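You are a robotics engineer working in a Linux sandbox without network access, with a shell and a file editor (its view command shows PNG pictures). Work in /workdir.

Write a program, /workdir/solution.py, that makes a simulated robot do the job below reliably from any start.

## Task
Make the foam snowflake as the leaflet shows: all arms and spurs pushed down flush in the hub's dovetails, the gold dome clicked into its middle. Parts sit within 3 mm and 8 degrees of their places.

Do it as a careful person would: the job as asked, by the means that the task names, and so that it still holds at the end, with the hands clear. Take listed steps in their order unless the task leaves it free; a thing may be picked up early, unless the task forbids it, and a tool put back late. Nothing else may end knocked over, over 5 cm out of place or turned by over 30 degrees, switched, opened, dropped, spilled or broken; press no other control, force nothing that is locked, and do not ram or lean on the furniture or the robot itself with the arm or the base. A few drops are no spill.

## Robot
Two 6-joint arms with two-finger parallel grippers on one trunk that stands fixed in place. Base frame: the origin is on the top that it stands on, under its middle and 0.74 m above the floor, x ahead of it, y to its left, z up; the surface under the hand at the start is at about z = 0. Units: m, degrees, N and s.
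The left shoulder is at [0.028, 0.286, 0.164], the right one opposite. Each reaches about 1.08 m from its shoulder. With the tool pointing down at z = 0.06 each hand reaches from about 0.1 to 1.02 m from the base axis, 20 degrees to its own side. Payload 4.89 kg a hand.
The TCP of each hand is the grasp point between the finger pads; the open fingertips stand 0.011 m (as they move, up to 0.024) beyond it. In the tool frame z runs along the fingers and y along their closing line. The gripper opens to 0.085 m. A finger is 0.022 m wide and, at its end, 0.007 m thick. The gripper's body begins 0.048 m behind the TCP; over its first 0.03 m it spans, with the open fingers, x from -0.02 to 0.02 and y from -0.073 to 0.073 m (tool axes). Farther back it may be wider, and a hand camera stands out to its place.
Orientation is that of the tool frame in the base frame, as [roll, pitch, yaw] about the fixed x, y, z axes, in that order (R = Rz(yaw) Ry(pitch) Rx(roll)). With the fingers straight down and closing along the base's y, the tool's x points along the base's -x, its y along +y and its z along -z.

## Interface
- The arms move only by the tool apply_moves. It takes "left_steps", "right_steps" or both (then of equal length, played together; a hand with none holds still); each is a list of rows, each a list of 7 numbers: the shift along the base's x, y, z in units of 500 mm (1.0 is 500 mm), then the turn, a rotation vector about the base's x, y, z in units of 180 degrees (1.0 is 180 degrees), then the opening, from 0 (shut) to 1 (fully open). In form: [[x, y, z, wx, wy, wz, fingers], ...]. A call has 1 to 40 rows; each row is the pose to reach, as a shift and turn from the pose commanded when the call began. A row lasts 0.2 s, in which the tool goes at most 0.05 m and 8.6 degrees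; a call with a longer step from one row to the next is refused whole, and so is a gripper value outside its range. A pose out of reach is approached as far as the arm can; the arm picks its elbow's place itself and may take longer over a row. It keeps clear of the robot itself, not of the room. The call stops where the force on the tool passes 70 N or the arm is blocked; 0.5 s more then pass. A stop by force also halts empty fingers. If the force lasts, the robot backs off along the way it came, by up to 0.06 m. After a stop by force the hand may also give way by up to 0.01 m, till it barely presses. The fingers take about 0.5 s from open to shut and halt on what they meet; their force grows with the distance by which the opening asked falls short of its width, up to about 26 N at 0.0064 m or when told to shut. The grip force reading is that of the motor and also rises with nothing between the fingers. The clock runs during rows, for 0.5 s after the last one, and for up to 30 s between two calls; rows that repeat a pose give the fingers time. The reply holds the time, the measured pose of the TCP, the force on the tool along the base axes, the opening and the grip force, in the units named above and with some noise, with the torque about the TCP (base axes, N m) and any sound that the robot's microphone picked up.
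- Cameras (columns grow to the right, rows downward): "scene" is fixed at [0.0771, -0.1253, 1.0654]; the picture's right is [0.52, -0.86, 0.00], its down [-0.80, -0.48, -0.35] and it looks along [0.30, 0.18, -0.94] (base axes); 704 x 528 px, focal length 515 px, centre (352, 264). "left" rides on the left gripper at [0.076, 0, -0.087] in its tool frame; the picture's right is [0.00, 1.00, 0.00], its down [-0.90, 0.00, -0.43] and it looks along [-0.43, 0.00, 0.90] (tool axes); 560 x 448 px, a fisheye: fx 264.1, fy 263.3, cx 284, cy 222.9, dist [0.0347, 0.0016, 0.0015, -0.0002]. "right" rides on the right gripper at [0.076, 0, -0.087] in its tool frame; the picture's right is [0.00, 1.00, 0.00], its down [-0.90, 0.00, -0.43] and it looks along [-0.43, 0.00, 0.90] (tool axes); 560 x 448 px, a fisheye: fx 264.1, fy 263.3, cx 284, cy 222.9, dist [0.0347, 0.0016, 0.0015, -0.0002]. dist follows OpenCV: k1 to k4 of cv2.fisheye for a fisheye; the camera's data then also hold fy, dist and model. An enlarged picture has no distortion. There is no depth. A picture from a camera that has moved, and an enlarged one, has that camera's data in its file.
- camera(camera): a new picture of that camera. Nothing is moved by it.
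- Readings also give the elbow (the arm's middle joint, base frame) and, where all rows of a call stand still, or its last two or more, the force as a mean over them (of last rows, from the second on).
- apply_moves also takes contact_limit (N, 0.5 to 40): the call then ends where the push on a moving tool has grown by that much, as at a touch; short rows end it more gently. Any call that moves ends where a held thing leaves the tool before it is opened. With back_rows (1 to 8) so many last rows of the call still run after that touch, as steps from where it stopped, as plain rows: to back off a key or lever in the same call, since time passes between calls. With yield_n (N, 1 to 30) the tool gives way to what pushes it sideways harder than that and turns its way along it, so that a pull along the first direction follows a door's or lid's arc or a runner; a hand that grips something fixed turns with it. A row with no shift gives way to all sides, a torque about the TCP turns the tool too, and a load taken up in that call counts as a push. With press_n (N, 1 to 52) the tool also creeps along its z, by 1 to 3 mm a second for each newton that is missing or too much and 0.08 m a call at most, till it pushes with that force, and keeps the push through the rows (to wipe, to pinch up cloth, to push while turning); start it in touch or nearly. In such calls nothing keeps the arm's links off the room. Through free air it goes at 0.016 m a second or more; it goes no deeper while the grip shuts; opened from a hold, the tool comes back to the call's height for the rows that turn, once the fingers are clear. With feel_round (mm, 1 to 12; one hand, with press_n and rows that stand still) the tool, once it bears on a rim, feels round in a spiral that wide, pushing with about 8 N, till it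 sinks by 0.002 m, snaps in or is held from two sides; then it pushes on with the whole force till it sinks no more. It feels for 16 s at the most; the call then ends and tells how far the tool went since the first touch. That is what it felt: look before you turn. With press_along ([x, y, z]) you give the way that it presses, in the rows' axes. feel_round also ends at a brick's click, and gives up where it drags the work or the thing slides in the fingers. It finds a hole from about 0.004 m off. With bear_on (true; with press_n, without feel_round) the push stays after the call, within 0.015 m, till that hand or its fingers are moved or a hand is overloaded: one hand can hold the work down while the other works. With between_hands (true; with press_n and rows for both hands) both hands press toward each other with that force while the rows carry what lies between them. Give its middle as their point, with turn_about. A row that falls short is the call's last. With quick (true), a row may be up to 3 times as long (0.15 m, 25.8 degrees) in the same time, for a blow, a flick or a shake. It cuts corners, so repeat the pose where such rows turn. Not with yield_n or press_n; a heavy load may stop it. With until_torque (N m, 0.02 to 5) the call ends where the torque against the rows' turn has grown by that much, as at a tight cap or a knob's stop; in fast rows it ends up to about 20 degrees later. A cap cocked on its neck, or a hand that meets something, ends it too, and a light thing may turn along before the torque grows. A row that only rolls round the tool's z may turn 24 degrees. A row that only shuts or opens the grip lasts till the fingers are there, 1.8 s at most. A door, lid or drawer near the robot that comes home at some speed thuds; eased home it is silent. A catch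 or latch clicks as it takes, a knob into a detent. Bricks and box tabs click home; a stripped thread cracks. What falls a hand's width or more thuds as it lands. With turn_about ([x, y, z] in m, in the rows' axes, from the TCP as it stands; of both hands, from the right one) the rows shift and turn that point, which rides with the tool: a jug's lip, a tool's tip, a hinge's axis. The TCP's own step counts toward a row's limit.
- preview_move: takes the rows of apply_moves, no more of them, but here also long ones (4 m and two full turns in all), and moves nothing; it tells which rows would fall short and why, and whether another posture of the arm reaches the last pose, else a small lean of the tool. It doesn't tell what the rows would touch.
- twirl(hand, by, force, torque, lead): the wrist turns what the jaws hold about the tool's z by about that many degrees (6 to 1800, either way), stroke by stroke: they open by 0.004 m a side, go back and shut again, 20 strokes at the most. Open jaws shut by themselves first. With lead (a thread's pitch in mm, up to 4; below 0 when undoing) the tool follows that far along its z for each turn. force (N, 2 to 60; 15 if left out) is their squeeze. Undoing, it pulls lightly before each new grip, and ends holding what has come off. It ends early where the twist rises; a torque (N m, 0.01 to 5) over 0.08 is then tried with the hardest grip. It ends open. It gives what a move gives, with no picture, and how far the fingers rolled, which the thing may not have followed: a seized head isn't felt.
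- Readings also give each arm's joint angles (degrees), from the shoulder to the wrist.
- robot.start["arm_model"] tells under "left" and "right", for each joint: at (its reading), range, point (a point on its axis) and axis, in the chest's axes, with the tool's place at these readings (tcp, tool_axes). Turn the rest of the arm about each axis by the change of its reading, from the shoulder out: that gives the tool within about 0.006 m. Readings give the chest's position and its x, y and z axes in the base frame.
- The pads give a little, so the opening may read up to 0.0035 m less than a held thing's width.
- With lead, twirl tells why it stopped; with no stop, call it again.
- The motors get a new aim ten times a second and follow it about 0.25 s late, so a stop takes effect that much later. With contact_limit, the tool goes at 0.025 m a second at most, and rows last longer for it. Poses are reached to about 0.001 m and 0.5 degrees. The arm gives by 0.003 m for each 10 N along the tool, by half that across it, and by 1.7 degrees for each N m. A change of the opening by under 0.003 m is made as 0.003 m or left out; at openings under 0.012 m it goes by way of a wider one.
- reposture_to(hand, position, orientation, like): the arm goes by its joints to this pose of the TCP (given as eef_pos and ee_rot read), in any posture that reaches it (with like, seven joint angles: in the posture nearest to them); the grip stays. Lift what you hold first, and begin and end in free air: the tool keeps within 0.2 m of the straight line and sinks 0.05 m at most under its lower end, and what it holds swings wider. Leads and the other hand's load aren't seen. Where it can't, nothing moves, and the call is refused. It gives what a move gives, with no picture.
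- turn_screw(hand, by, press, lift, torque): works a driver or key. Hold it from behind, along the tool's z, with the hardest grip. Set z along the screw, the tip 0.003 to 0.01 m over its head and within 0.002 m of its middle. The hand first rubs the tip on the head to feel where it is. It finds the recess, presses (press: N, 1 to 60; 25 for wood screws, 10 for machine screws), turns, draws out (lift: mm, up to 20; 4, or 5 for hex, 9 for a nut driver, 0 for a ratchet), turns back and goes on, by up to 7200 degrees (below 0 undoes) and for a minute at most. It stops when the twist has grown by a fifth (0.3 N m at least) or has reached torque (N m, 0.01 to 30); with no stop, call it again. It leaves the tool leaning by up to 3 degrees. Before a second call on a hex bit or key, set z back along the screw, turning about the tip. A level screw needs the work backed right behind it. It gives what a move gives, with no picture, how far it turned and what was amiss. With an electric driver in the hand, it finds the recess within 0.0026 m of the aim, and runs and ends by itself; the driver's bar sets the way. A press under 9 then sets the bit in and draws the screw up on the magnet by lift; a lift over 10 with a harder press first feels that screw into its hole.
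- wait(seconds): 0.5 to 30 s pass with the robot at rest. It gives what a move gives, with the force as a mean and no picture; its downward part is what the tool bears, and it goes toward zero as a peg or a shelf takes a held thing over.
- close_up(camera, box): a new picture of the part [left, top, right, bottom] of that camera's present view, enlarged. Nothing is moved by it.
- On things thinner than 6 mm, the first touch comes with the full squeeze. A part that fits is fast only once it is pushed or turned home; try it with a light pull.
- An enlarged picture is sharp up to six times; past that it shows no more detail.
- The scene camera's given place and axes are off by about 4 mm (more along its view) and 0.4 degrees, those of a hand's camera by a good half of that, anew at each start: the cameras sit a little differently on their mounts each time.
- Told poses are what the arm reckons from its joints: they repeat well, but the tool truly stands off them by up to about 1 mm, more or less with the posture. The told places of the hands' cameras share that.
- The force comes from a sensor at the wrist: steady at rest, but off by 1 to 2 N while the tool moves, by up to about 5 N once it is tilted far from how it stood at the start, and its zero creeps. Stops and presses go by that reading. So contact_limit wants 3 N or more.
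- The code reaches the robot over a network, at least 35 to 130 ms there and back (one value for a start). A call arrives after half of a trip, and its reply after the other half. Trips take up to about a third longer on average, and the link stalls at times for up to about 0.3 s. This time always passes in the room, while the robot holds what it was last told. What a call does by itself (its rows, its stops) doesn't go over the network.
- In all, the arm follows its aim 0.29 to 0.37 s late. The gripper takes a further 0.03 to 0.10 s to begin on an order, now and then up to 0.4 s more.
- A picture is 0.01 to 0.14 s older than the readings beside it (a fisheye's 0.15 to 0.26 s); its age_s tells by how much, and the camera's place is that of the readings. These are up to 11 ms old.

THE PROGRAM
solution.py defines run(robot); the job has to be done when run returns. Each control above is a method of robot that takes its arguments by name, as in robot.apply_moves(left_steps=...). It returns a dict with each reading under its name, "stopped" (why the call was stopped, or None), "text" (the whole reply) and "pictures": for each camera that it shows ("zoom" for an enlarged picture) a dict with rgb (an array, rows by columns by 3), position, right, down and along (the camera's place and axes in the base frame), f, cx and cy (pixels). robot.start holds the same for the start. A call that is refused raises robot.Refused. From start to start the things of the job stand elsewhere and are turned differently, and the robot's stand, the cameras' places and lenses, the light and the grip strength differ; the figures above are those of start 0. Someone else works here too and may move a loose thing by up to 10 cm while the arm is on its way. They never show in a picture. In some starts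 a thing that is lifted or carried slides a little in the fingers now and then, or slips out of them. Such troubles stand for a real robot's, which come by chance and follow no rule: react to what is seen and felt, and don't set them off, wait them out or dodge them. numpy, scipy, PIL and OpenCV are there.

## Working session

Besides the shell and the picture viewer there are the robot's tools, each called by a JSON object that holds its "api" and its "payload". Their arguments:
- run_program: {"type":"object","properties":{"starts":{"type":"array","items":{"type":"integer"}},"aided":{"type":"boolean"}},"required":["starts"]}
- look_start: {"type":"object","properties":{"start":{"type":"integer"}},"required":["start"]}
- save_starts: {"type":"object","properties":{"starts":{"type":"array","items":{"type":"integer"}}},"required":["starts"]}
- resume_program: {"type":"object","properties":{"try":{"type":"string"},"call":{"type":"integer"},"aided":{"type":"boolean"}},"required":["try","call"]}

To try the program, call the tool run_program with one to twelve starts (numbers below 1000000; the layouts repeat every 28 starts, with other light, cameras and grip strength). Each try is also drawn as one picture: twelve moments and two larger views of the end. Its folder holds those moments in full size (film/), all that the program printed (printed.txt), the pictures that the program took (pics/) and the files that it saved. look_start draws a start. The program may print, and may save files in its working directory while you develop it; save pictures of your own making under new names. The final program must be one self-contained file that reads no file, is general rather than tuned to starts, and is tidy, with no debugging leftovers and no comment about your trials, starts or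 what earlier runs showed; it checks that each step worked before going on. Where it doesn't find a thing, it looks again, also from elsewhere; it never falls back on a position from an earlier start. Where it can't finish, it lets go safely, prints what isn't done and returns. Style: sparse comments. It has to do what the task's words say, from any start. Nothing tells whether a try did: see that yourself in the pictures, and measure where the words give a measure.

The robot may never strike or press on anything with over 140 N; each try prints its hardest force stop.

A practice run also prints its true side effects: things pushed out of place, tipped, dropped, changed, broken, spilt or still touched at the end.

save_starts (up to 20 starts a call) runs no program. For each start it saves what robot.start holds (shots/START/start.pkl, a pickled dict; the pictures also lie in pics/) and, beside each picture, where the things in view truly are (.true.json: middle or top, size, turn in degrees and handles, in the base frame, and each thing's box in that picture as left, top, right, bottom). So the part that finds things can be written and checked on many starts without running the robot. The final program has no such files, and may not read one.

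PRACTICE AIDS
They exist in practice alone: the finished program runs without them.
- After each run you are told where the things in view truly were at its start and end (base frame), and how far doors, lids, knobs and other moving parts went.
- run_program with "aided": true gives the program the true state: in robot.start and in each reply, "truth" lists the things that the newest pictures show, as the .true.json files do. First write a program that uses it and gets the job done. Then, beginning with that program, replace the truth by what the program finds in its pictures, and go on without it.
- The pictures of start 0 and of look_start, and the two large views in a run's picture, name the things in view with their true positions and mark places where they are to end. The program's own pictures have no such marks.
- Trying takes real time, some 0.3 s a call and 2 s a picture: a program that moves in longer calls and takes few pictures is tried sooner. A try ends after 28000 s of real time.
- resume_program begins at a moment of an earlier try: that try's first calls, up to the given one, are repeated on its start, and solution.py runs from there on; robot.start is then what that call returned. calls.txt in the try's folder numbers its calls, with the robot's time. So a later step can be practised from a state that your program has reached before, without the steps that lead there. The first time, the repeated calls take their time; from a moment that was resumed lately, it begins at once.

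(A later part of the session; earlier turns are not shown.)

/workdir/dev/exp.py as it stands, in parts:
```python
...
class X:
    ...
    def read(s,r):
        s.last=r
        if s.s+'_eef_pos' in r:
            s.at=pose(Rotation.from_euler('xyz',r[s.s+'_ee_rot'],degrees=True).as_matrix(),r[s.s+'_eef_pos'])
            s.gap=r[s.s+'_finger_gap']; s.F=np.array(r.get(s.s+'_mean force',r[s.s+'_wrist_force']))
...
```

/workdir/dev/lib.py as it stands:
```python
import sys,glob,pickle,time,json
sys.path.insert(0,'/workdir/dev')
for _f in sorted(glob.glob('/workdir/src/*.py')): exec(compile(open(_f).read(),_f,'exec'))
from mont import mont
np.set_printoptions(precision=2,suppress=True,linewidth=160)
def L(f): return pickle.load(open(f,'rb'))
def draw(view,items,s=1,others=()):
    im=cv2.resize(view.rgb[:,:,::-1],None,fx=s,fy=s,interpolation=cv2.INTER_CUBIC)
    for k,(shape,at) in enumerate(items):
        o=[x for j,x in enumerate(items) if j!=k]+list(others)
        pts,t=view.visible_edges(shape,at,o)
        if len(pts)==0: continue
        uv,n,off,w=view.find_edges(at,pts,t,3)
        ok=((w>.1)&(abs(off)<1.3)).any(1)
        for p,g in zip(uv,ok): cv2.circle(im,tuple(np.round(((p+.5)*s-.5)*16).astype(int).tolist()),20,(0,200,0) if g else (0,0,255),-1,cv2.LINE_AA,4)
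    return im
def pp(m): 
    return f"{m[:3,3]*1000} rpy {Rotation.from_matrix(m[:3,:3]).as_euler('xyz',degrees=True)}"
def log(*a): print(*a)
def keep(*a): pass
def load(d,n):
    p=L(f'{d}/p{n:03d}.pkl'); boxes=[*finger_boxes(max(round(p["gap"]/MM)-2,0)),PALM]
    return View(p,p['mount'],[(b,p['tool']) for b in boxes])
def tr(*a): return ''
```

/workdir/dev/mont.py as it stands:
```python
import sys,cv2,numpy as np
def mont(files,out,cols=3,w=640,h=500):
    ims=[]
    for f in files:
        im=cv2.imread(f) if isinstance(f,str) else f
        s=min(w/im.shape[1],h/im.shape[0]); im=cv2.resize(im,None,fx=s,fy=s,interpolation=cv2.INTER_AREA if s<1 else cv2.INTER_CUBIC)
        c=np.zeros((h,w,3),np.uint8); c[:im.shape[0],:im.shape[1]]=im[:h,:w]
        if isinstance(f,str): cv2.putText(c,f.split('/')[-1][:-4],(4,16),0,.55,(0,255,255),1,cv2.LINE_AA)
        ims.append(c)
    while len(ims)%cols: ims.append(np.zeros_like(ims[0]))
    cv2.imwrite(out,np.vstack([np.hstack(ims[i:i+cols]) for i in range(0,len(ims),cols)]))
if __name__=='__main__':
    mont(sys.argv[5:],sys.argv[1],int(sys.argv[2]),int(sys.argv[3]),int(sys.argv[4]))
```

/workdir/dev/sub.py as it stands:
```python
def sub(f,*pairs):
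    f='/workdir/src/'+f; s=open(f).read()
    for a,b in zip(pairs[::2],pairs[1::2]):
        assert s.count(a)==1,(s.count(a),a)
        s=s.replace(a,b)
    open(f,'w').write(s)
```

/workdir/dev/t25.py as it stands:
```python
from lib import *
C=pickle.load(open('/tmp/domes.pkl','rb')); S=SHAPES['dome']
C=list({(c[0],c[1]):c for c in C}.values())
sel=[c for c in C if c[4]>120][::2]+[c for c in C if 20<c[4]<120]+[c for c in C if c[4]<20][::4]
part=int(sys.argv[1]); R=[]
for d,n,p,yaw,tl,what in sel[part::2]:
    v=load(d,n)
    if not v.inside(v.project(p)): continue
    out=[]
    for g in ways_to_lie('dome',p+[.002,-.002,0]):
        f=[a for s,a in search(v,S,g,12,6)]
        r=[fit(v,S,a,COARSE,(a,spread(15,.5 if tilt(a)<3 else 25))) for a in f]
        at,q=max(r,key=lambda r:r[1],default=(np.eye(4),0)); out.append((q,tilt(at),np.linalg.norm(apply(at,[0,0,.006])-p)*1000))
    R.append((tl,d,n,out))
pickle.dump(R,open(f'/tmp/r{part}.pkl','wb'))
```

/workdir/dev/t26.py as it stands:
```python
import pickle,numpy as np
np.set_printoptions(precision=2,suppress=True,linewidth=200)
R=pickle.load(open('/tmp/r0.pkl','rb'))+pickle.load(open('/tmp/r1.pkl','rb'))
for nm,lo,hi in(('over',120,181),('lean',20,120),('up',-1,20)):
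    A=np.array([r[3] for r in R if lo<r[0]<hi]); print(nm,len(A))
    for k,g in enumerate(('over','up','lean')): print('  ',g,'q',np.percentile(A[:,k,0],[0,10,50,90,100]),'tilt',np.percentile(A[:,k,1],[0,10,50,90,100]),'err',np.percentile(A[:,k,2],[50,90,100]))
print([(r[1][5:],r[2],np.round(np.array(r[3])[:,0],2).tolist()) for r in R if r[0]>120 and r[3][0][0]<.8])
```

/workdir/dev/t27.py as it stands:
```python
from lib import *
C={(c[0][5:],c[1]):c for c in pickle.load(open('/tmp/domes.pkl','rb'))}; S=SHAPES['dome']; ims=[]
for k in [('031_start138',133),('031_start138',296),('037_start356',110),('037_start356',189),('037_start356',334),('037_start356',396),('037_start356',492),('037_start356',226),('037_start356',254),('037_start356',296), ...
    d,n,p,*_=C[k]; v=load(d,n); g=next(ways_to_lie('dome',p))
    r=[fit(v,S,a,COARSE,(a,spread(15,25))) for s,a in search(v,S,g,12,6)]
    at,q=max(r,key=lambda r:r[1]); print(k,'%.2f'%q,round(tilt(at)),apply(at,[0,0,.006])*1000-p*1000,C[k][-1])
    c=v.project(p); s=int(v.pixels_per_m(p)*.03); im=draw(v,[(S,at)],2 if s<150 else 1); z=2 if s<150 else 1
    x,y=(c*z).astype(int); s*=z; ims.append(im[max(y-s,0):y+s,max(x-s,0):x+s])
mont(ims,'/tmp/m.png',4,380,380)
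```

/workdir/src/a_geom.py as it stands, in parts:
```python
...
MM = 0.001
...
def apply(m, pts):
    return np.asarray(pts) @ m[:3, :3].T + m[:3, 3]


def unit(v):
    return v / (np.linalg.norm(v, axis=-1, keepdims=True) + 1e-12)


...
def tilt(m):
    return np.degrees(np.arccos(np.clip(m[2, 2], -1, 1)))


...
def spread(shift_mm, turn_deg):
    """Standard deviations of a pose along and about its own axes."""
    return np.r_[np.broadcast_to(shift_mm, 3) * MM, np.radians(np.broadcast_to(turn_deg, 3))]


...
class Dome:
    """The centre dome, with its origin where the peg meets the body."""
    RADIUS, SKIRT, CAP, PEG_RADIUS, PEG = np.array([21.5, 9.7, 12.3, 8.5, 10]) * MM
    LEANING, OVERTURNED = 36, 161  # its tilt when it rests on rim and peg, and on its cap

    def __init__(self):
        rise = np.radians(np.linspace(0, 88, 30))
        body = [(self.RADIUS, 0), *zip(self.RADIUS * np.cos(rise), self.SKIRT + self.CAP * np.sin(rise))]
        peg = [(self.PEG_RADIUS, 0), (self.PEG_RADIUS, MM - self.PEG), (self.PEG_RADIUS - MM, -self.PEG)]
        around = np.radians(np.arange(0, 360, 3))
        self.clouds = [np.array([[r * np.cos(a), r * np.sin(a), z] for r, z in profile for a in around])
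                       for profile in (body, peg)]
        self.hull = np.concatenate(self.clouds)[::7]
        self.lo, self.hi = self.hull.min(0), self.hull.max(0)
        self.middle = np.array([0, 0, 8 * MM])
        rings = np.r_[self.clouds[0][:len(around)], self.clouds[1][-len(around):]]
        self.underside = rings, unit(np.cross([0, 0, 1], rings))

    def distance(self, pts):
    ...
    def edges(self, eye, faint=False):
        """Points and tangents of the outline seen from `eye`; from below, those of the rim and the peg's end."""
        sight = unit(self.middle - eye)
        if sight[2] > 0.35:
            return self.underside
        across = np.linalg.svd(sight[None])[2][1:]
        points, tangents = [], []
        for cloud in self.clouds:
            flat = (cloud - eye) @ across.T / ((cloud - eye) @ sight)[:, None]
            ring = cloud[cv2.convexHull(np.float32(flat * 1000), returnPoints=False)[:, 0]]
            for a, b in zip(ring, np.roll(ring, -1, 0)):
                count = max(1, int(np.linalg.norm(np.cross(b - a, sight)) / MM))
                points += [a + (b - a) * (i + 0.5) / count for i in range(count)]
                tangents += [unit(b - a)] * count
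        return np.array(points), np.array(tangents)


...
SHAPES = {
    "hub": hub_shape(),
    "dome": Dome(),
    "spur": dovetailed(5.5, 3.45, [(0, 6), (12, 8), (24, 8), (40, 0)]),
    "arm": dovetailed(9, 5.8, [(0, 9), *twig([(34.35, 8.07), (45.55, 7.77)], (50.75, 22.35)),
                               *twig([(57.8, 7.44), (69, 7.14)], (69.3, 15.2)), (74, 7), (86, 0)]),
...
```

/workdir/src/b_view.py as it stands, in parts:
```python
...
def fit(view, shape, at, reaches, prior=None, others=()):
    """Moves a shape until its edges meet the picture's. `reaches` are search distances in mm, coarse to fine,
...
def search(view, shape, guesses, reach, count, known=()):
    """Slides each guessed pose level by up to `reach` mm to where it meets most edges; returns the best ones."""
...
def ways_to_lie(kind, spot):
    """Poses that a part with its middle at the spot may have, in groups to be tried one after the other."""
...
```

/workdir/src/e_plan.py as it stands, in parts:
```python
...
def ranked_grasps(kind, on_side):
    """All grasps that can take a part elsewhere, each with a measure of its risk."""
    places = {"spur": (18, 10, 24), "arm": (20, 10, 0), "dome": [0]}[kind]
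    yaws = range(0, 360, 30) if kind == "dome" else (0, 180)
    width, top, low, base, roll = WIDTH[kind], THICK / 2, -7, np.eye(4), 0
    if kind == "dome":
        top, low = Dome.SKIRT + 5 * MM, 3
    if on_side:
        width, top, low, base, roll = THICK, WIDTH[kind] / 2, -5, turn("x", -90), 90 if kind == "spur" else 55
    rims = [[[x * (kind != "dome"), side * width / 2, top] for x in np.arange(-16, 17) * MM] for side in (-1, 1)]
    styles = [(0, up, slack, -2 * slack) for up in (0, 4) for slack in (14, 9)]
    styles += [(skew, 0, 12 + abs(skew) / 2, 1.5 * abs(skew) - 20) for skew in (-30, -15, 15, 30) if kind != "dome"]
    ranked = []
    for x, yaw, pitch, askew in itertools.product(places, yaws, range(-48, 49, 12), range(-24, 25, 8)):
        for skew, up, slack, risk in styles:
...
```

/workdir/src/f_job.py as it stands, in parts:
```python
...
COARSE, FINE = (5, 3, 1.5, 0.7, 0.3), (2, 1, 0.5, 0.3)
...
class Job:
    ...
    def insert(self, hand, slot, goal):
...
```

View /tmp/m.png

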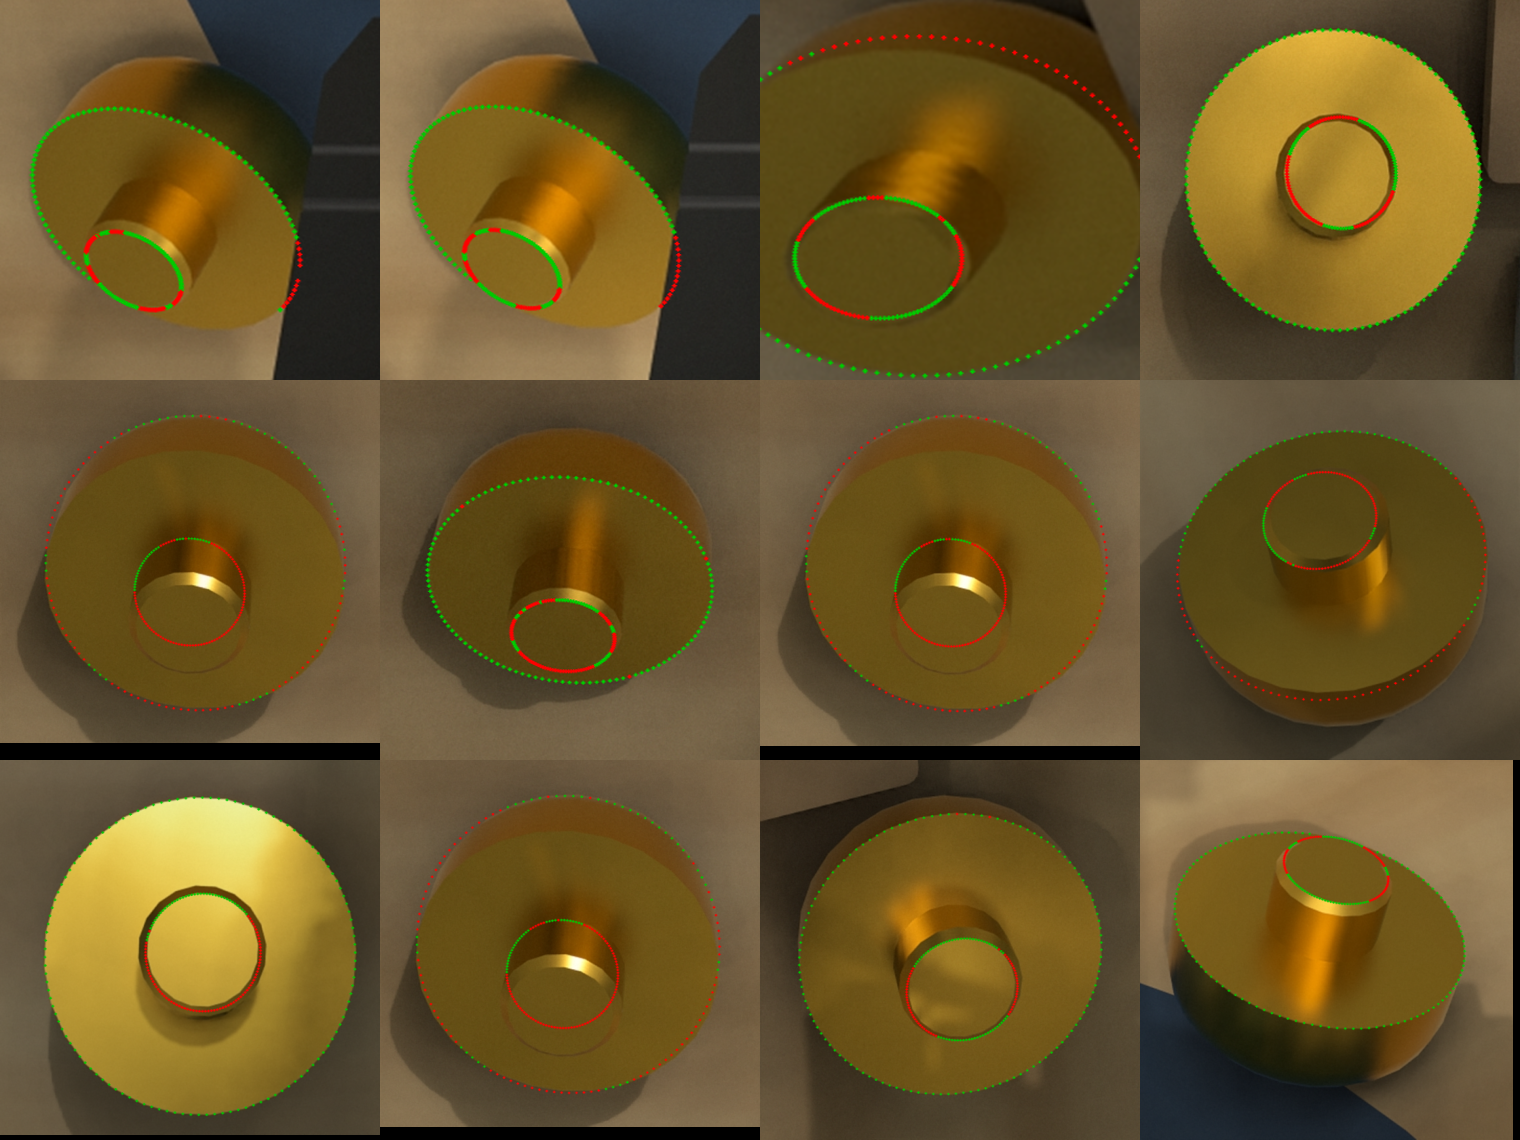

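```bash
cd /workdir; cat > dev/t28.py <<'E'
from lib import *
C={(c[0][5:],c[1]):c for c in pickle.load(open('/tmp/domes.pkl','rb'))}; S=SHAPES['dome']
K=[('031_start138',133),('037_start356',189),('037_start356',396),('037_start356',254),('037_start356',191),('031_start138',216),('031_start138',199),('037_start356',73)]
st=[]
for k in K:
    d,n,p,*_=C[k]; v=load(d,n); g=next(ways_to_lie('dome',p))
    r=[fit(v,S,a,COARSE,(a,spread(15,25))) for s,a in search(v,S,g,12,6)]
    st.append((v,max(r,key=lambda r:r[1])[0],p))
a=np.radians(np.arange(0,360,3)); ring=lambda r,z:np.c_[r*np.cos(a),r*np.sin(a),np.full(len(a),z)]*MM
S.distance=lambda pts,f=S.distance: f(pts)+0.6*MM
for L in (9,10,11,12,13,14):
    out=[]
    for r in (6.5,7,7.25,7.5,7.75,8):
        R=np.r_[ring(21.5,0),ring(r,-L)]; S.underside=R,unit(np.cross([0,0,1],R))
        res=[fit(v,S,at,(3,2,1,.5,.3),(at,spread(15,25))) for v,at,p in st]
        out.append(np.mean([q for _,q in res]))
    print(L,np.array(out),np.array([tilt(x) for x,_ in res]).round())
E
time python dev/t28.py; python - <<'E'
import json,glob
f=sorted(glob.glob('/workdir/shots/*/pics/*scene*.true.json'))[0]
t=json.load(open(f)); t=t['things'] if isinstance(t,dict) else t
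print([x for x in t if 'dome' in x['name']])
E
```

```text
9 [0.57 0.65 0.78 0.61 0.62 0.61] [163. 160. 162. 163. 162. 161. 163. 164.]
10 [0.51 0.69 0.87 0.72 0.63 0.59] [161. 161. 160. 160. 161. 161. 161. 163.]
11 [0.56 0.65 0.74 0.65 0.63 0.61] [163. 161. 162. 161. 161. 161. 161. 161.]
12 [0.55 0.64 0.63 0.6  0.6  0.58] [164. 162. 163. 162. 161. 164. 162. 160.]
13 [0.53 0.65 0.55 0.56 0.51 0.56] [166. 163. 164. 162. 160. 167. 163. 164.]
14 [0.53 0.65 0.55 0.52 0.49 0.56] [161. 163. 159. 163. 160. 161. 163. 164.]
[{'name': 'centre dome', 'centre': [0.511, -0.335, 0.028], 'size': [0.044, 0.044, 0.032], 'yaw': -22.0, 'tilt': 0, 'foot_top_z': [0.012, 0.044], 'box': [535, 307, 558, 329]}]
real	0m5.240s
user	0m5.388s
sys	0m0.040s
```

```bash
cd /workdir; python - <<'E'
s=open('dev/t28.py').read()
s=s.replace("for L in (9,10,11,12,13,14):","for RR,L in itertools.product((21.5,21.7,21.85,22),(9.75,10,10.25)):").replace("(6.5,7,7.25,7.5,7.75,8)","(6.8,6.9,7,7.1,7.2,7.3)").replace("ring(21.5,0)","ring(RR,0)").replace("print(L,","print(RR,L,")
open('dev/t28.py','w').write(s)
E
time python dev/t28.py
```

```text
21.5 9.75 [0.6  0.65 0.71 0.83 0.88 0.86] [161. 161. 161. 161. 161. 161. 161. 164.]
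21.5 10 [0.58 0.63 0.69 0.83 0.87 0.85] [162. 161. 161. 161. 161. 161. 161. 164.]
21.5 10.25 [0.6  0.64 0.68 0.82 0.84 0.81] [162. 161. 162. 161. 161. 162. 161. 164.]
21.7 9.75 [0.57 0.63 0.68 0.74 0.87 0.88] [161. 161. 161. 161. 161. 161. 161. 164.]
21.7 10 [0.56 0.59 0.65 0.75 0.87 0.87] [161. 161. 161. 161. 161. 161. 161. 164.]
21.7 10.25 [0.57 0.6  0.65 0.71 0.84 0.85] [162. 161. 162. 161. 161. 161. 162. 164.]
21.85 9.75 [0.57 0.62 0.65 0.7  0.8  0.87] [161. 161. 161. 161. 161. 161. 161. 164.]
21.85 10 [0.55 0.58 0.63 0.71 0.81 0.87] [161. 161. 161. 161. 161. 161. 161. 164.]
21.85 10.25 [0.55 0.58 0.62 0.68 0.78 0.87] [162. 161. 162. 161. 161. 161. 162. 164.]
22 9.75 [0.57 0.59 0.64 0.68 0.73 0.85] [161. 161. 161. 161. 161. 161. 161. 164.]
22 10 [0.53 0.57 0.61 0.67 0.74 0.88] [161. 161. 161. 161. 161. 161. 161. 164.]
22 10.25 [0.54 0.57 0.6  0.65 0.72 0.87] [162. 161. 162. 161. 161. 162. 162. 164.]
real	0m9.789s
user	0m9.908s
sys	0m0.080s
```

```bash
cd /workdir; cat dev/sub.py; python - <<'E'
import sys; sys.path.insert(0,'dev')
from sub import sub
sub('a_geom.py','''        peg = [(self.PEG_RADIUS, 0), (self.PEG_RADIUS, MM - self.PEG), (self.PEG_RADIUS - MM, -self.PEG)]''','''        peg = [(self.PEG_RADIUS, 0), (self.PEG_RADIUS, MM - self.PEG), (7.2 * MM, -self.PEG)]''',
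'''        if sight[2] > 0.35:
            return self.underside
        across = np.linalg.svd(sight[None])[2][1:]
        points, tangents = [], []
        for cloud in self.clouds:
''','''        from_below = sight[2] > 0.35
        across = np.linalg.svd(sight[None])[2][1:]
        points, tangents = map(list, self.underside if from_below else ([], []))
        for cloud in self.clouds[:2 - from_below]:
''','''"""Points and tangents of the outline seen from `eye`; from below, those of the rim and the peg's end."""''','''"""Points and tangents of the outline seen from `eye`; from below, also of the rim and the peg's end."""''')
E
sed -i 's/search(v,S,g,12,6)/search(v,S,g,12,8)/' dev/t25.py dev/t27.py
(python dev/t25.py 0 & python dev/t25.py 1; wait); python dev/t26.py; python dev/t27.py
```

```text
def sub(f,*pairs):
    f='/workdir/src/'+f; s=open(f).read()
    for a,b in zip(pairs[::2],pairs[1::2]):
        assert s.count(a)==1,(s.count(a),a)
        s=s.replace(a,b)
    open(f,'w').write(s)
over 55
   over q [0.47 0.66 0.74 0.9  1.  ] tilt [160.58 161.43 161.6  162.02 163.67] err [2.79 5.69 8.28]
   up q [0.14 0.24 0.32 0.52 0.75] tilt [0.01 0.02 0.04 0.12 0.25] err [ 2.87 26.2  38.22]
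   lean q [0.56 0.65 0.72 0.83 0.98] tilt [13.68 24.91 45.22 93.24 96.09] err [ 4.6   7.85 12.5 ]
lean 18
   over q [0.29 0.31 0.44 0.55 0.81] tilt [131.28 138.67 153.31 163.69 173.48] err [ 3.31 12.81 15.44]
   up q [0.25 0.28 0.35 0.63 0.73] tilt [0.01 0.02 0.04 0.11 0.21] err [ 2.64  9.26 23.58]
   lean q [0.6  0.69 0.85 0.96 0.97] tilt [21.78 26.96 34.92 59.76 99.05] err [3.72 4.67 6.09]
up 87
   over q [0.35 0.41 0.47 0.52 0.77] tilt [146.35 152.3  160.19 168.94 176.93] err [ 8.93 23.03 31.09]
   up q [0.67 0.79 0.93 1.   1.  ] tilt [0.02 0.06 0.14 0.32 0.49] err [2.89 4.14 6.74]
   lean q [0.5  0.64 0.86 1.   1.  ] tilt [  0.12   0.32   3.46  32.74 107.62] err [ 3.81  9.13 21.32]
[('031_start138', 93, [0.67, 0.33, 0.82]), ('031_start138', 113, [0.72, 0.33, 0.82]), ('031_start138', 133, [0.68, 0.4, 0.84]), ('031_start138', 153, [0.69, 0.35, 0.8]), ('031_start138', 173, [0.7, 0.31, 0.82]), ('031_start138', 193, [0.65, 0.36, 0.79]), ('031_start138', 219, [0.74, 0.23, 0.7]), ('031_start138', 239, [0.7, 0.25, 0.67]), ('031_start138', 259, [0.73, 0.33, 0.72]), ('031_start138', 279, [0.73, 0.27, 0.67]), ('031_start138', 299, [0.7, 0.27, 0.67]), ('031_start138', 319, [0.68, 0.23, 0.7]), ('037_start356', 110, [0.77, 0.61, 0.72]), ('037_start356', 334, [0.67, 0.29, 0.66]), ('037_start356', 369, [0.74, 0.35, 0.73]), ('037_start356', 396, [0.63, 0.38, 0.62]), ('037_start356', 431, [0.76, 0.4, 0.75]), ('037_start356', 451, [0.74, 0.42, 0.75]), ('037_start356', 492, [0.47, 0.27, 0.69]), ('031_start138', 96, [0.74, 0.31, 0.72]), ('031_start138', 116, [0.73, 0.3, 0.73]), ('031_start138', 136, [0.69, 0.23, 0.66]), ('031_start138', 156, [0.71, 0.24, 0.65]), ('031_start138', 176, [0.73, 0.3, 0.68]), ('031_start138', 216, [0.68, 0.19, 0.58]), ('031_start138', 236, [0.69, 0.3, 0.8]), ('031_start138',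 256, [0.68, 0.31, 0.8]), ('031_start138', 276, [0.7, 0.3, 0.83]), ('031_start138', 296, [0.65, 0.42, 0.79]), ('031_start138', 316, [0.7, 0.32, 0.83]), ('037_start356', 226, [0.62, 0.3, 0.74]), ('037_start356', 296, [0.73, 0.28, 0.67]), ('037_start356', 331, [0.75, 0.4, 0.71]), ('037_start356', 372, [0.74, 0.3, 0.67]), ('037_start356', 393, [0.58, 0.25, 0.56]), ('037_start356', 434, [0.79, 0.53, 0.66]), ('037_start356', 454, [0.74, 0.33, 0.68]), ('037_start356', 489, [0.75, 0.39, 0.74])]
('031_start138', 133) 0.68 162 [-1.31 -1.06  2.28] identify
('031_start138', 296) 0.65 162 [ 0.23 -1.98 -0.04] identify
('037_start356', 110) 0.79 163 [-4.71  3.79  4.12] identify
('037_start356', 189) 1.00 161 [-1.39  0.33  2.55] identify
('037_start356', 334) 0.75 162 [-1.66  0.14  1.94] again
('037_start356', 396) 0.63 162 [-2.62  0.27  2.13] identify
('037_start356', 492) 0.33 151 [-0.39  0.04 -0.59] again
('037_start356', 226) 0.72 162 [0.14 0.39 2.32] again
('037_start356', 254) 1.00 161 [-0.43 -0.46  2.65] again
('037_start356', 296) 0.68 162 [-2.    0.14  2.35] again
('037_start356', 191) 0.90 161 [-1.73  1.78  1.58] again
('031_start138', 216) 0.65 161 [-0.42  0.49  2.54] again
```

View /tmp/m.png

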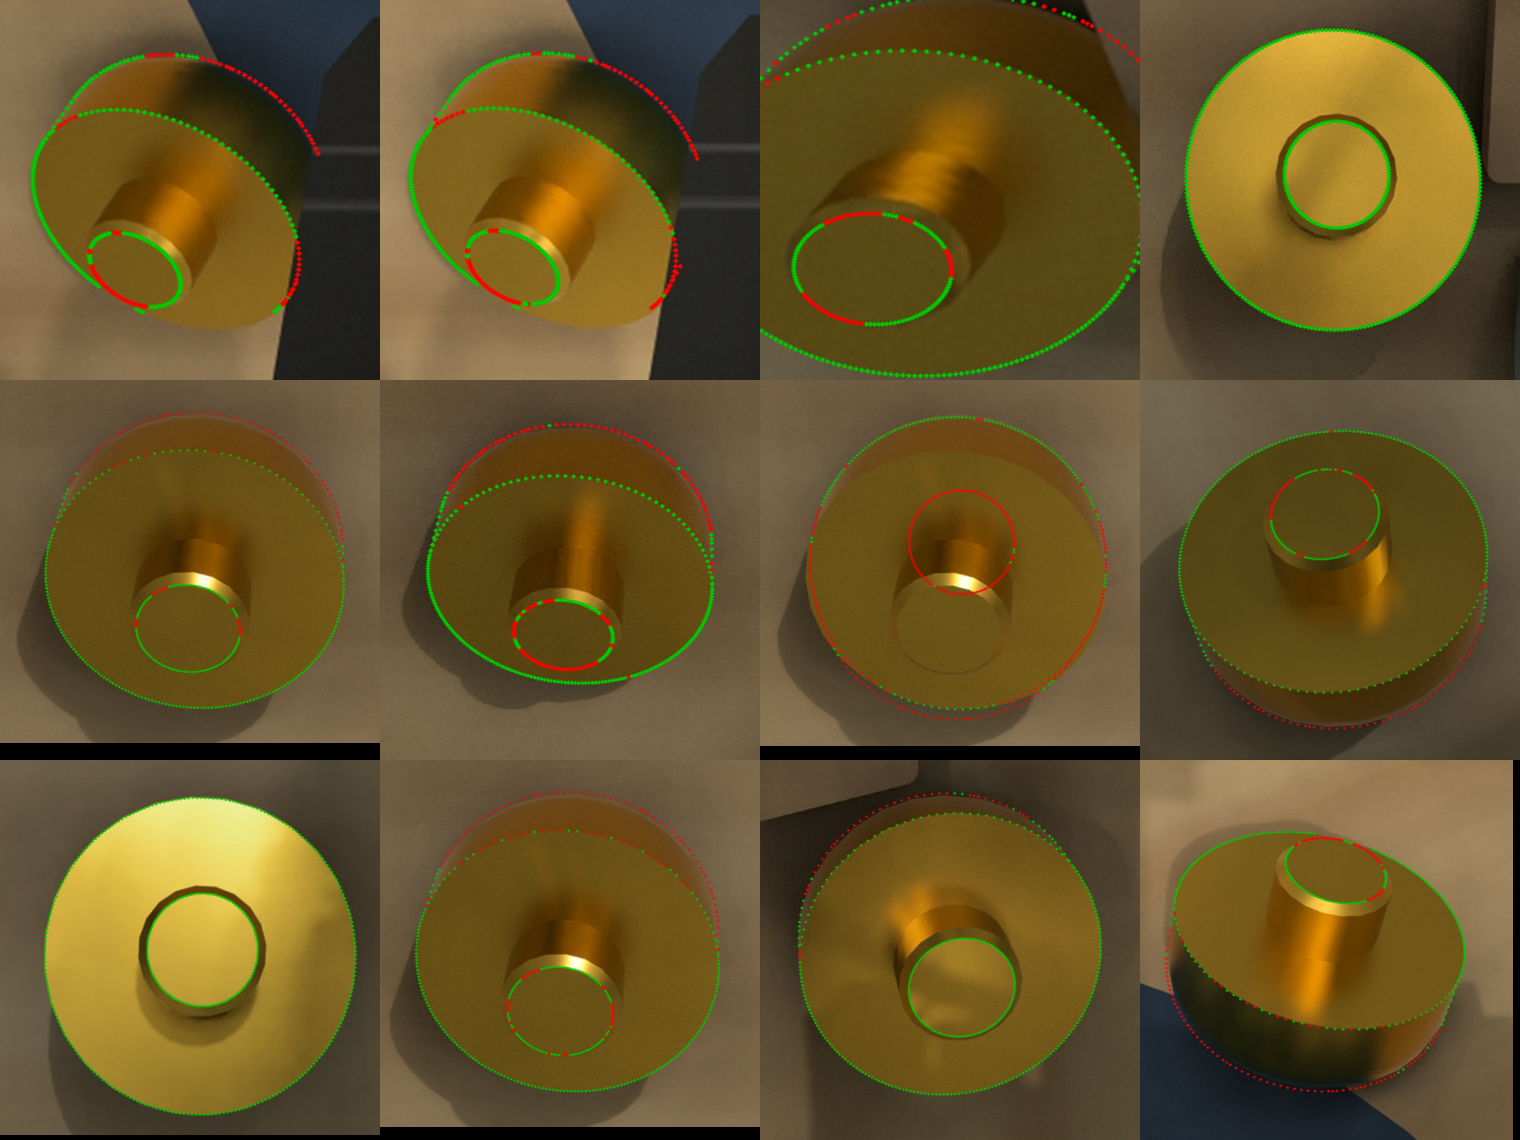

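```bash
cd /workdir; cat > dev/t29.py <<'E'
from lib import *
R=L('/tmp/r0.pkl')+L('/tmp/r1.pkl'); C={(c[0],c[1]):c for c in L('/tmp/domes.pkl')}; S=SHAPES['dome']
print([(r[0],r[1][5:],r[2],np.round(r[3],2).tolist()) for r in R if r[0]<120 and r[3][0][0]>.54])
st=[]
for tl,d,n,out in R:
    k=0 if tl>120 else 1 if tl<20 else 2
    if out[k][0]<.6 or (k==1 and len([s for s in st if s[0]==1])>25) or (k==0 and len([s for s in st if s[0]==0])>25): continue
    v=load(d,n); p=C[d,n][2]; g=list(ways_to_lie('dome',p))[k]
    r=[fit(v,S,a,COARSE,(a,spread(15,.5 if tilt(a)<3 else 25))) for s,a in search(v,S,g,12,8)]
    st.append((k,v,max(r,key=lambda r:r[1])[0],p))
pickle.dump([(k,v.pic,v.at,at,p) for k,v,at,p in st],open('/tmp/st.pkl','wb'))
def model(R0,R1,SK,CAP):
    m=Dome(); rise=np.radians(np.linspace(0,88,30)); around=np.radians(np.arange(0,360,3))
    body=[(R0,0),*zip(R1*np.cos(rise),SK+CAP*np.sin(rise))]
    m.clouds[0]=np.array([[r*np.cos(a),r*np.sin(a),z] for r,z in body for a in around])*MM
    rings=np.r_[m.clouds[0][:120],m.clouds[1][-120:]*[R0/21.5,R0/21.5,1]]; m.underside=rings,unit(np.cross([0,0,1],rings)); return m
for P in [(21.5,21.5,9.7,12.3),(21.9,21.5,9.7,12.3),(21.9,21.9,9.7,12.3),(21.9,21.9,8.5,13.5),(21.9,21.9,7.5,14.5),(21.9,21.9,9,13),(21.5,21.5,8.5,13.1)]:
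    m=model(*P); res=[(k,*fit(v,m,at,(2,1,.5,.3),(at,spread(15,.5 if k==1 else 25))),p,v) for k,v,at,p in st]
    print(P,*['| q %.2f along %.1f'%(np.mean([r[2] for r in res if r[0]==k]),np.median([(apply(r[1],[0,0,.006])-r[3])@unit(r[3]-r[4].eye)*1000 for r in res if r[0]==k])) for k in range(3)],flush=True)
E
time python dev/t29.py
```

```text
[(34.0, '031_start138', 56, [[0.55, 152.03, 2.18], [0.73, 0.21, 2.26], [0.89, 27.52, 3.52]]), (0.0, '018_start42', 26, [[0.6, 161.57, 12.92], [0.75, 0.24, 3.91], [0.64, 100.49, 21.32]]), (0.0, '022_start57', 165, [[0.77, 166.31, 2.0], [1.0, 0.06, 1.42], [1.0, 107.62, 3.25]]), (0.0, '022_start60', 117, [[0.58, 153.54, 5.73], [0.98, 0.16, 2.94], [0.83, 28.0, 7.77]]), (0.0, '025_start109', 166, [[0.58, 161.61, 1.62], [0.95, 0.1, 1.6], [0.96, 4.02, 1.59]]), (34.0, '027_start103', 81, [[0.57, 138.94, 2.63], [0.3, 0.03, 1.81], [0.97, 34.5, 4.15]]), (39.0, '031_start138', 72, [[0.81, 131.28, 6.7], [0.28, 0.02, 4.15], [0.96, 99.05, 6.09]]), (0.0, '022_start57', 132, [[0.73, 165.35, 1.98], [1.0, 0.06, 0.91], [1.0, 106.84, 4.24]])]
(21.5, 21.5, 9.7, 12.3) | q 0.73 along -3.2 | q 0.93 along -2.9 | q 0.70 along -3.9
(21.9, 21.5, 9.7, 12.3) | q 0.72 along -0.1 | q 0.93 along 0.3 | q 0.75 along -1.4
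(21.9, 21.9, 9.7, 12.3) | q 0.75 along 0.7 | q 0.93 along 3.8 | q 0.82 along 1.2
(21.9, 21.9, 8.5, 13.5) | q 0.81 along 0.3 | q 0.94 along 1.0 | q 0.75 along 0.1
(21.9, 21.9, 7.5, 14.5) | q 0.81 along 0.2 | q 0.96 along 1.2 | q 0.83 along -0.6
(21.9, 21.9, 9, 13) | q 0.80 along 0.4 | q 0.93 along 1.6 | q 0.85 along 0.2
(21.5, 21.5, 8.5, 13.1) | q 0.82 along -4.3 | q 0.97 along -5.7 | q 0.79 along -5.3
real	0m53.740s
user	0m53.193s
sys	0m0.342s
```

```bash
cd /workdir; python - <<'E'
import sys; sys.path.insert(0,'dev')
from sub import sub
sub('a_geom.py','''np.array([21.5, 9.7, 12.3, 8.5, 10]) * MM''','''np.array([21.85, 7.8, 14.2, 8.5, 10]) * MM''',
'(7.2 * MM, -self.PEG)','(7.3 * MM, -self.PEG)',
'''        rings = np.r_[self.clouds[0][:len(around)], self.clouds[1][-len(around):]]
        self.underside = rings, unit(np.cross([0, 0, 1], rings))
''','''        self.rim, self.peg_end = self.clouds[0][:len(around)], self.clouds[1][-len(around):]
''',
'''        points, tangents = map(list, self.underside if from_below else ([], []))
''','''        points = [*self.rim[(self.rim * (eye - self.rim)).sum(1) > 0], *self.peg_end] if from_below else []
        tangents = [unit(np.cross([0, 0, 1], point)) for point in points]
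''')
sub('e_plan.py','top, low = Dome.SKIRT + 5 * MM, 3','top, low = 15 * MM, 3')
E
(python dev/t25.py 0 & python dev/t25.py 1; wait); python dev/t26.py | cut -c1-1500; python - <<'E'
import pickle,numpy as np
R=pickle.load(open('/tmp/r0.pkl','rb'))+pickle.load(open('/tmp/r1.pkl','rb'))
print([(r[0],r[1][5:],r[2],np.round(r[3],2).tolist()) for r in R if r[0]<120 and r[3][0][0]>.5])
print(sorted(round(r[3][0][0],2) for r in R if r[0]>120))
E
```

```text
over 55
   over q [0.32 0.7  0.8  0.97 1.  ] tilt [160.75 161.19 161.33 164.01 166.29] err [1.54 2.83 3.84]
   up q [0.13 0.25 0.33 0.51 0.85] tilt [0.01 0.02 0.05 0.11 0.31] err [ 3.47 31.56 39.22]
   lean q [0.39 0.59 0.75 0.83 1.  ] tilt [ 5.47 27.41 81.88 91.99 94.22] err [3.5  5.56 8.61]
lean 18
   over q [0.25 0.27 0.37 0.49 0.81] tilt [131.   141.35 152.41 163.79 166.5 ] err [ 3.26 11.28 15.56]
   up q [0.24 0.29 0.34 0.71 0.75] tilt [0.01 0.01 0.04 0.11 0.17] err [ 2.61  8.77 21.61]
   lean q [0.75 0.79 0.88 0.97 1.  ] tilt [ 7.34 32.07 34.45 39.25 39.85] err [2.09 2.77 3.26]
up 87
   over q [0.28 0.34 0.39 0.46 0.73] tilt [139.8  154.36 161.5  171.61 176.86] err [ 5.15 28.64 36.89]
   up q [0.65 0.77 0.92 0.99 1.  ] tilt [0.02 0.11 0.26 0.42 0.56] err [2.66 4.08 8.09]
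   lean q [0.49 0.68 0.89 0.99 1.  ] tilt [  0.32   0.54   2.07  51.09 116.05] err [ 2.46  5.3  26.36]
[('031_start138', 93, [0.78, 0.31, 0.8]), ('031_start138', 133, [0.76, 0.35, 0.85]), ('031_start138', 153, [0.75, 0.35, 0.83]), ('031_start138', 173, [0.77, 0.37, 0.88]), ('031_start138', 193, [0.72, 0.31, 0.75]), ('031_start138', 239, [0.78, 0.25, 0.73]), ('031_start138', 279, [0.77, 0.28, 0.67]), ('031_start138', 299, [0.77, 0.27, 0.76]), ('031_start138', 319, [0.8, 0.26, 0.76]), ('037_start356', 110, [0.76, 0.62, 0.73]), ('037_start356', 369, [0.77, 0.36, 0.77]), ('037_start356', 396, [0.68, 0.38, 0.67]), ('037_start356', 431, [0.78, 0.39, 0.83]), ('037_start356', 451, [0.79, 0.43, 0.77]), ('037_start356', 492, [0.32, 0.31, 0.39]), ('031_start138', 136, [0.77, 0.24, 0.71]), ('031_start138', 156, [0.77, 0.28, 0.66]), ('031_start138', 216, [0.76, 0.2, 0.59]), ('031_start138', 236, [0.74, 0.35, 0.83]), ('031_start138', 256, [0.73, 0.33, 0.8]), ('031_start138', 276, [0.77, 0.3, 0.8]), ('031_start138', 296, [0.73, 0.39, 0.77]), ('031_start138', 316, [0.76, 0.32, 0.83]), ('037_start356', 296, [0.34, 0.29, 0.56]), ('037_start356', 331, [0.78, 0.4, 0.74]), ('037_start356', 372, [0.34, 0.3, 0.56]), ('037_start356', 393, [0.66, 0.29, 0.63]), ('037_start356', 454, [0.34, 0.36, 0.49]), ('037_start356', 489, [0.8, 0.33, 0.77])]
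[(0.0, '022_start57', 165, [[0.7, 163.31, 5.21], [1.0, 0.02, 3.49], [1.0, 116.05, 3.55]]), (34.0, '027_start103', 81, [[0.54, 137.02, 1.08], [0.31, 0.03, 2.07], [0.97, 39.85, 2.3]]), (39.0, '031_start138', 72, [[0.81, 131.0, 10.68], [0.27, 0.02, 4.02], [1.0, 39.29, 2.71]]), (0.0, '022_start57', 132, [[0.73, 158.97, 4.1], [1.0, 0.02, 3.57], [0.99, 114.94, 3.45]])]
[0.32, 0.34, 0.34, 0.34, 0.66, 0.68, 0.72, 0.73, 0.73, 0.74, 0.75, 0.76, 0.76, 0.76, 0.76, 0.77, 0.77, 0.77, 0.77, 0.77, 0.77, 0.77, 0.78, 0.78, 0.78, 0.78, 0.79, 0.8, 0.8, 0.81, 0.81, 0.81, 0.81, 0.81, 0.82, 0.82, 0.82, 0.86, 0.87, 0.89, 0.91, 0.91, 0.91, 0.91, 0.91, 0.92, 0.93, 0.96, 0.97, 0.97, 0.98, 0.99, 1.0, 1.0, 1.0]
```

```bash
cd /workdir; sed -i "s/for k in \[.*\]:/for k in [('022_start57',165),('022_start57',132),('031_start138',72),('037_start356',492),('027_start103',81),('018_start42',26)]:/" dev/t27.py; sed -i "s#'/tmp/m.png',4,380,380#'/tmp/m.png',3,380,380#" dev/t27.py; python dev/t27.py; grep -n "pic 165 \|pic 132 " -A2 runs/022_start57/log.txt | cut -c1-220
```

```text
('022_start57', 165) 0.69 164 [-1.32  0.87 -1.7 ] identify
('022_start57', 132) 0.73 159 [ 0.22  0.16 -4.41] identify
('031_start138', 72) 0.90 124 [-3.55 -2.46  0.84] identify
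('037_start356', 492) 0.33 166 [-1.14  0.1  -1.28] again
('027_start103', 81) 0.52 137 [-0.72 -0.65 -0.58] identify
('018_start42', 26) 0.49 161 [-8.14 12.03  6.81] identify
476: 430    pic 132 r (560, 560)
477- 430 identify dome [ 489.5  -120.31   28.  ] 0.43 [ 500.71 -115.95   26.66] rpy [178.66  10.26 -28.64]TRUE [ 511. -120.   29.] yaw -90 tilt 0 seen-true [-9.95  3.92 -0.37]
478- 430    pic 133 r (560, 560)
--
584: 514    pic 165 r (560, 560)
585- 514 identify dome [ 488.97 -120.52   28.  ] 0.49 [ 502.33 -116.77   24.87] rpy [176.44  10.7  -22.63]TRUE [ 511. -120.   29.] yaw -90 tilt 0 seen-true [-8.28  3.2  -2.17]
586- 523    mv r [ 330.3 -244.7  239.9] err [-0.3  -0.03  0.1  -0.   -0.1  -0.5 ] F [-0.6 -0.2  0.3] gap 0.0 
```

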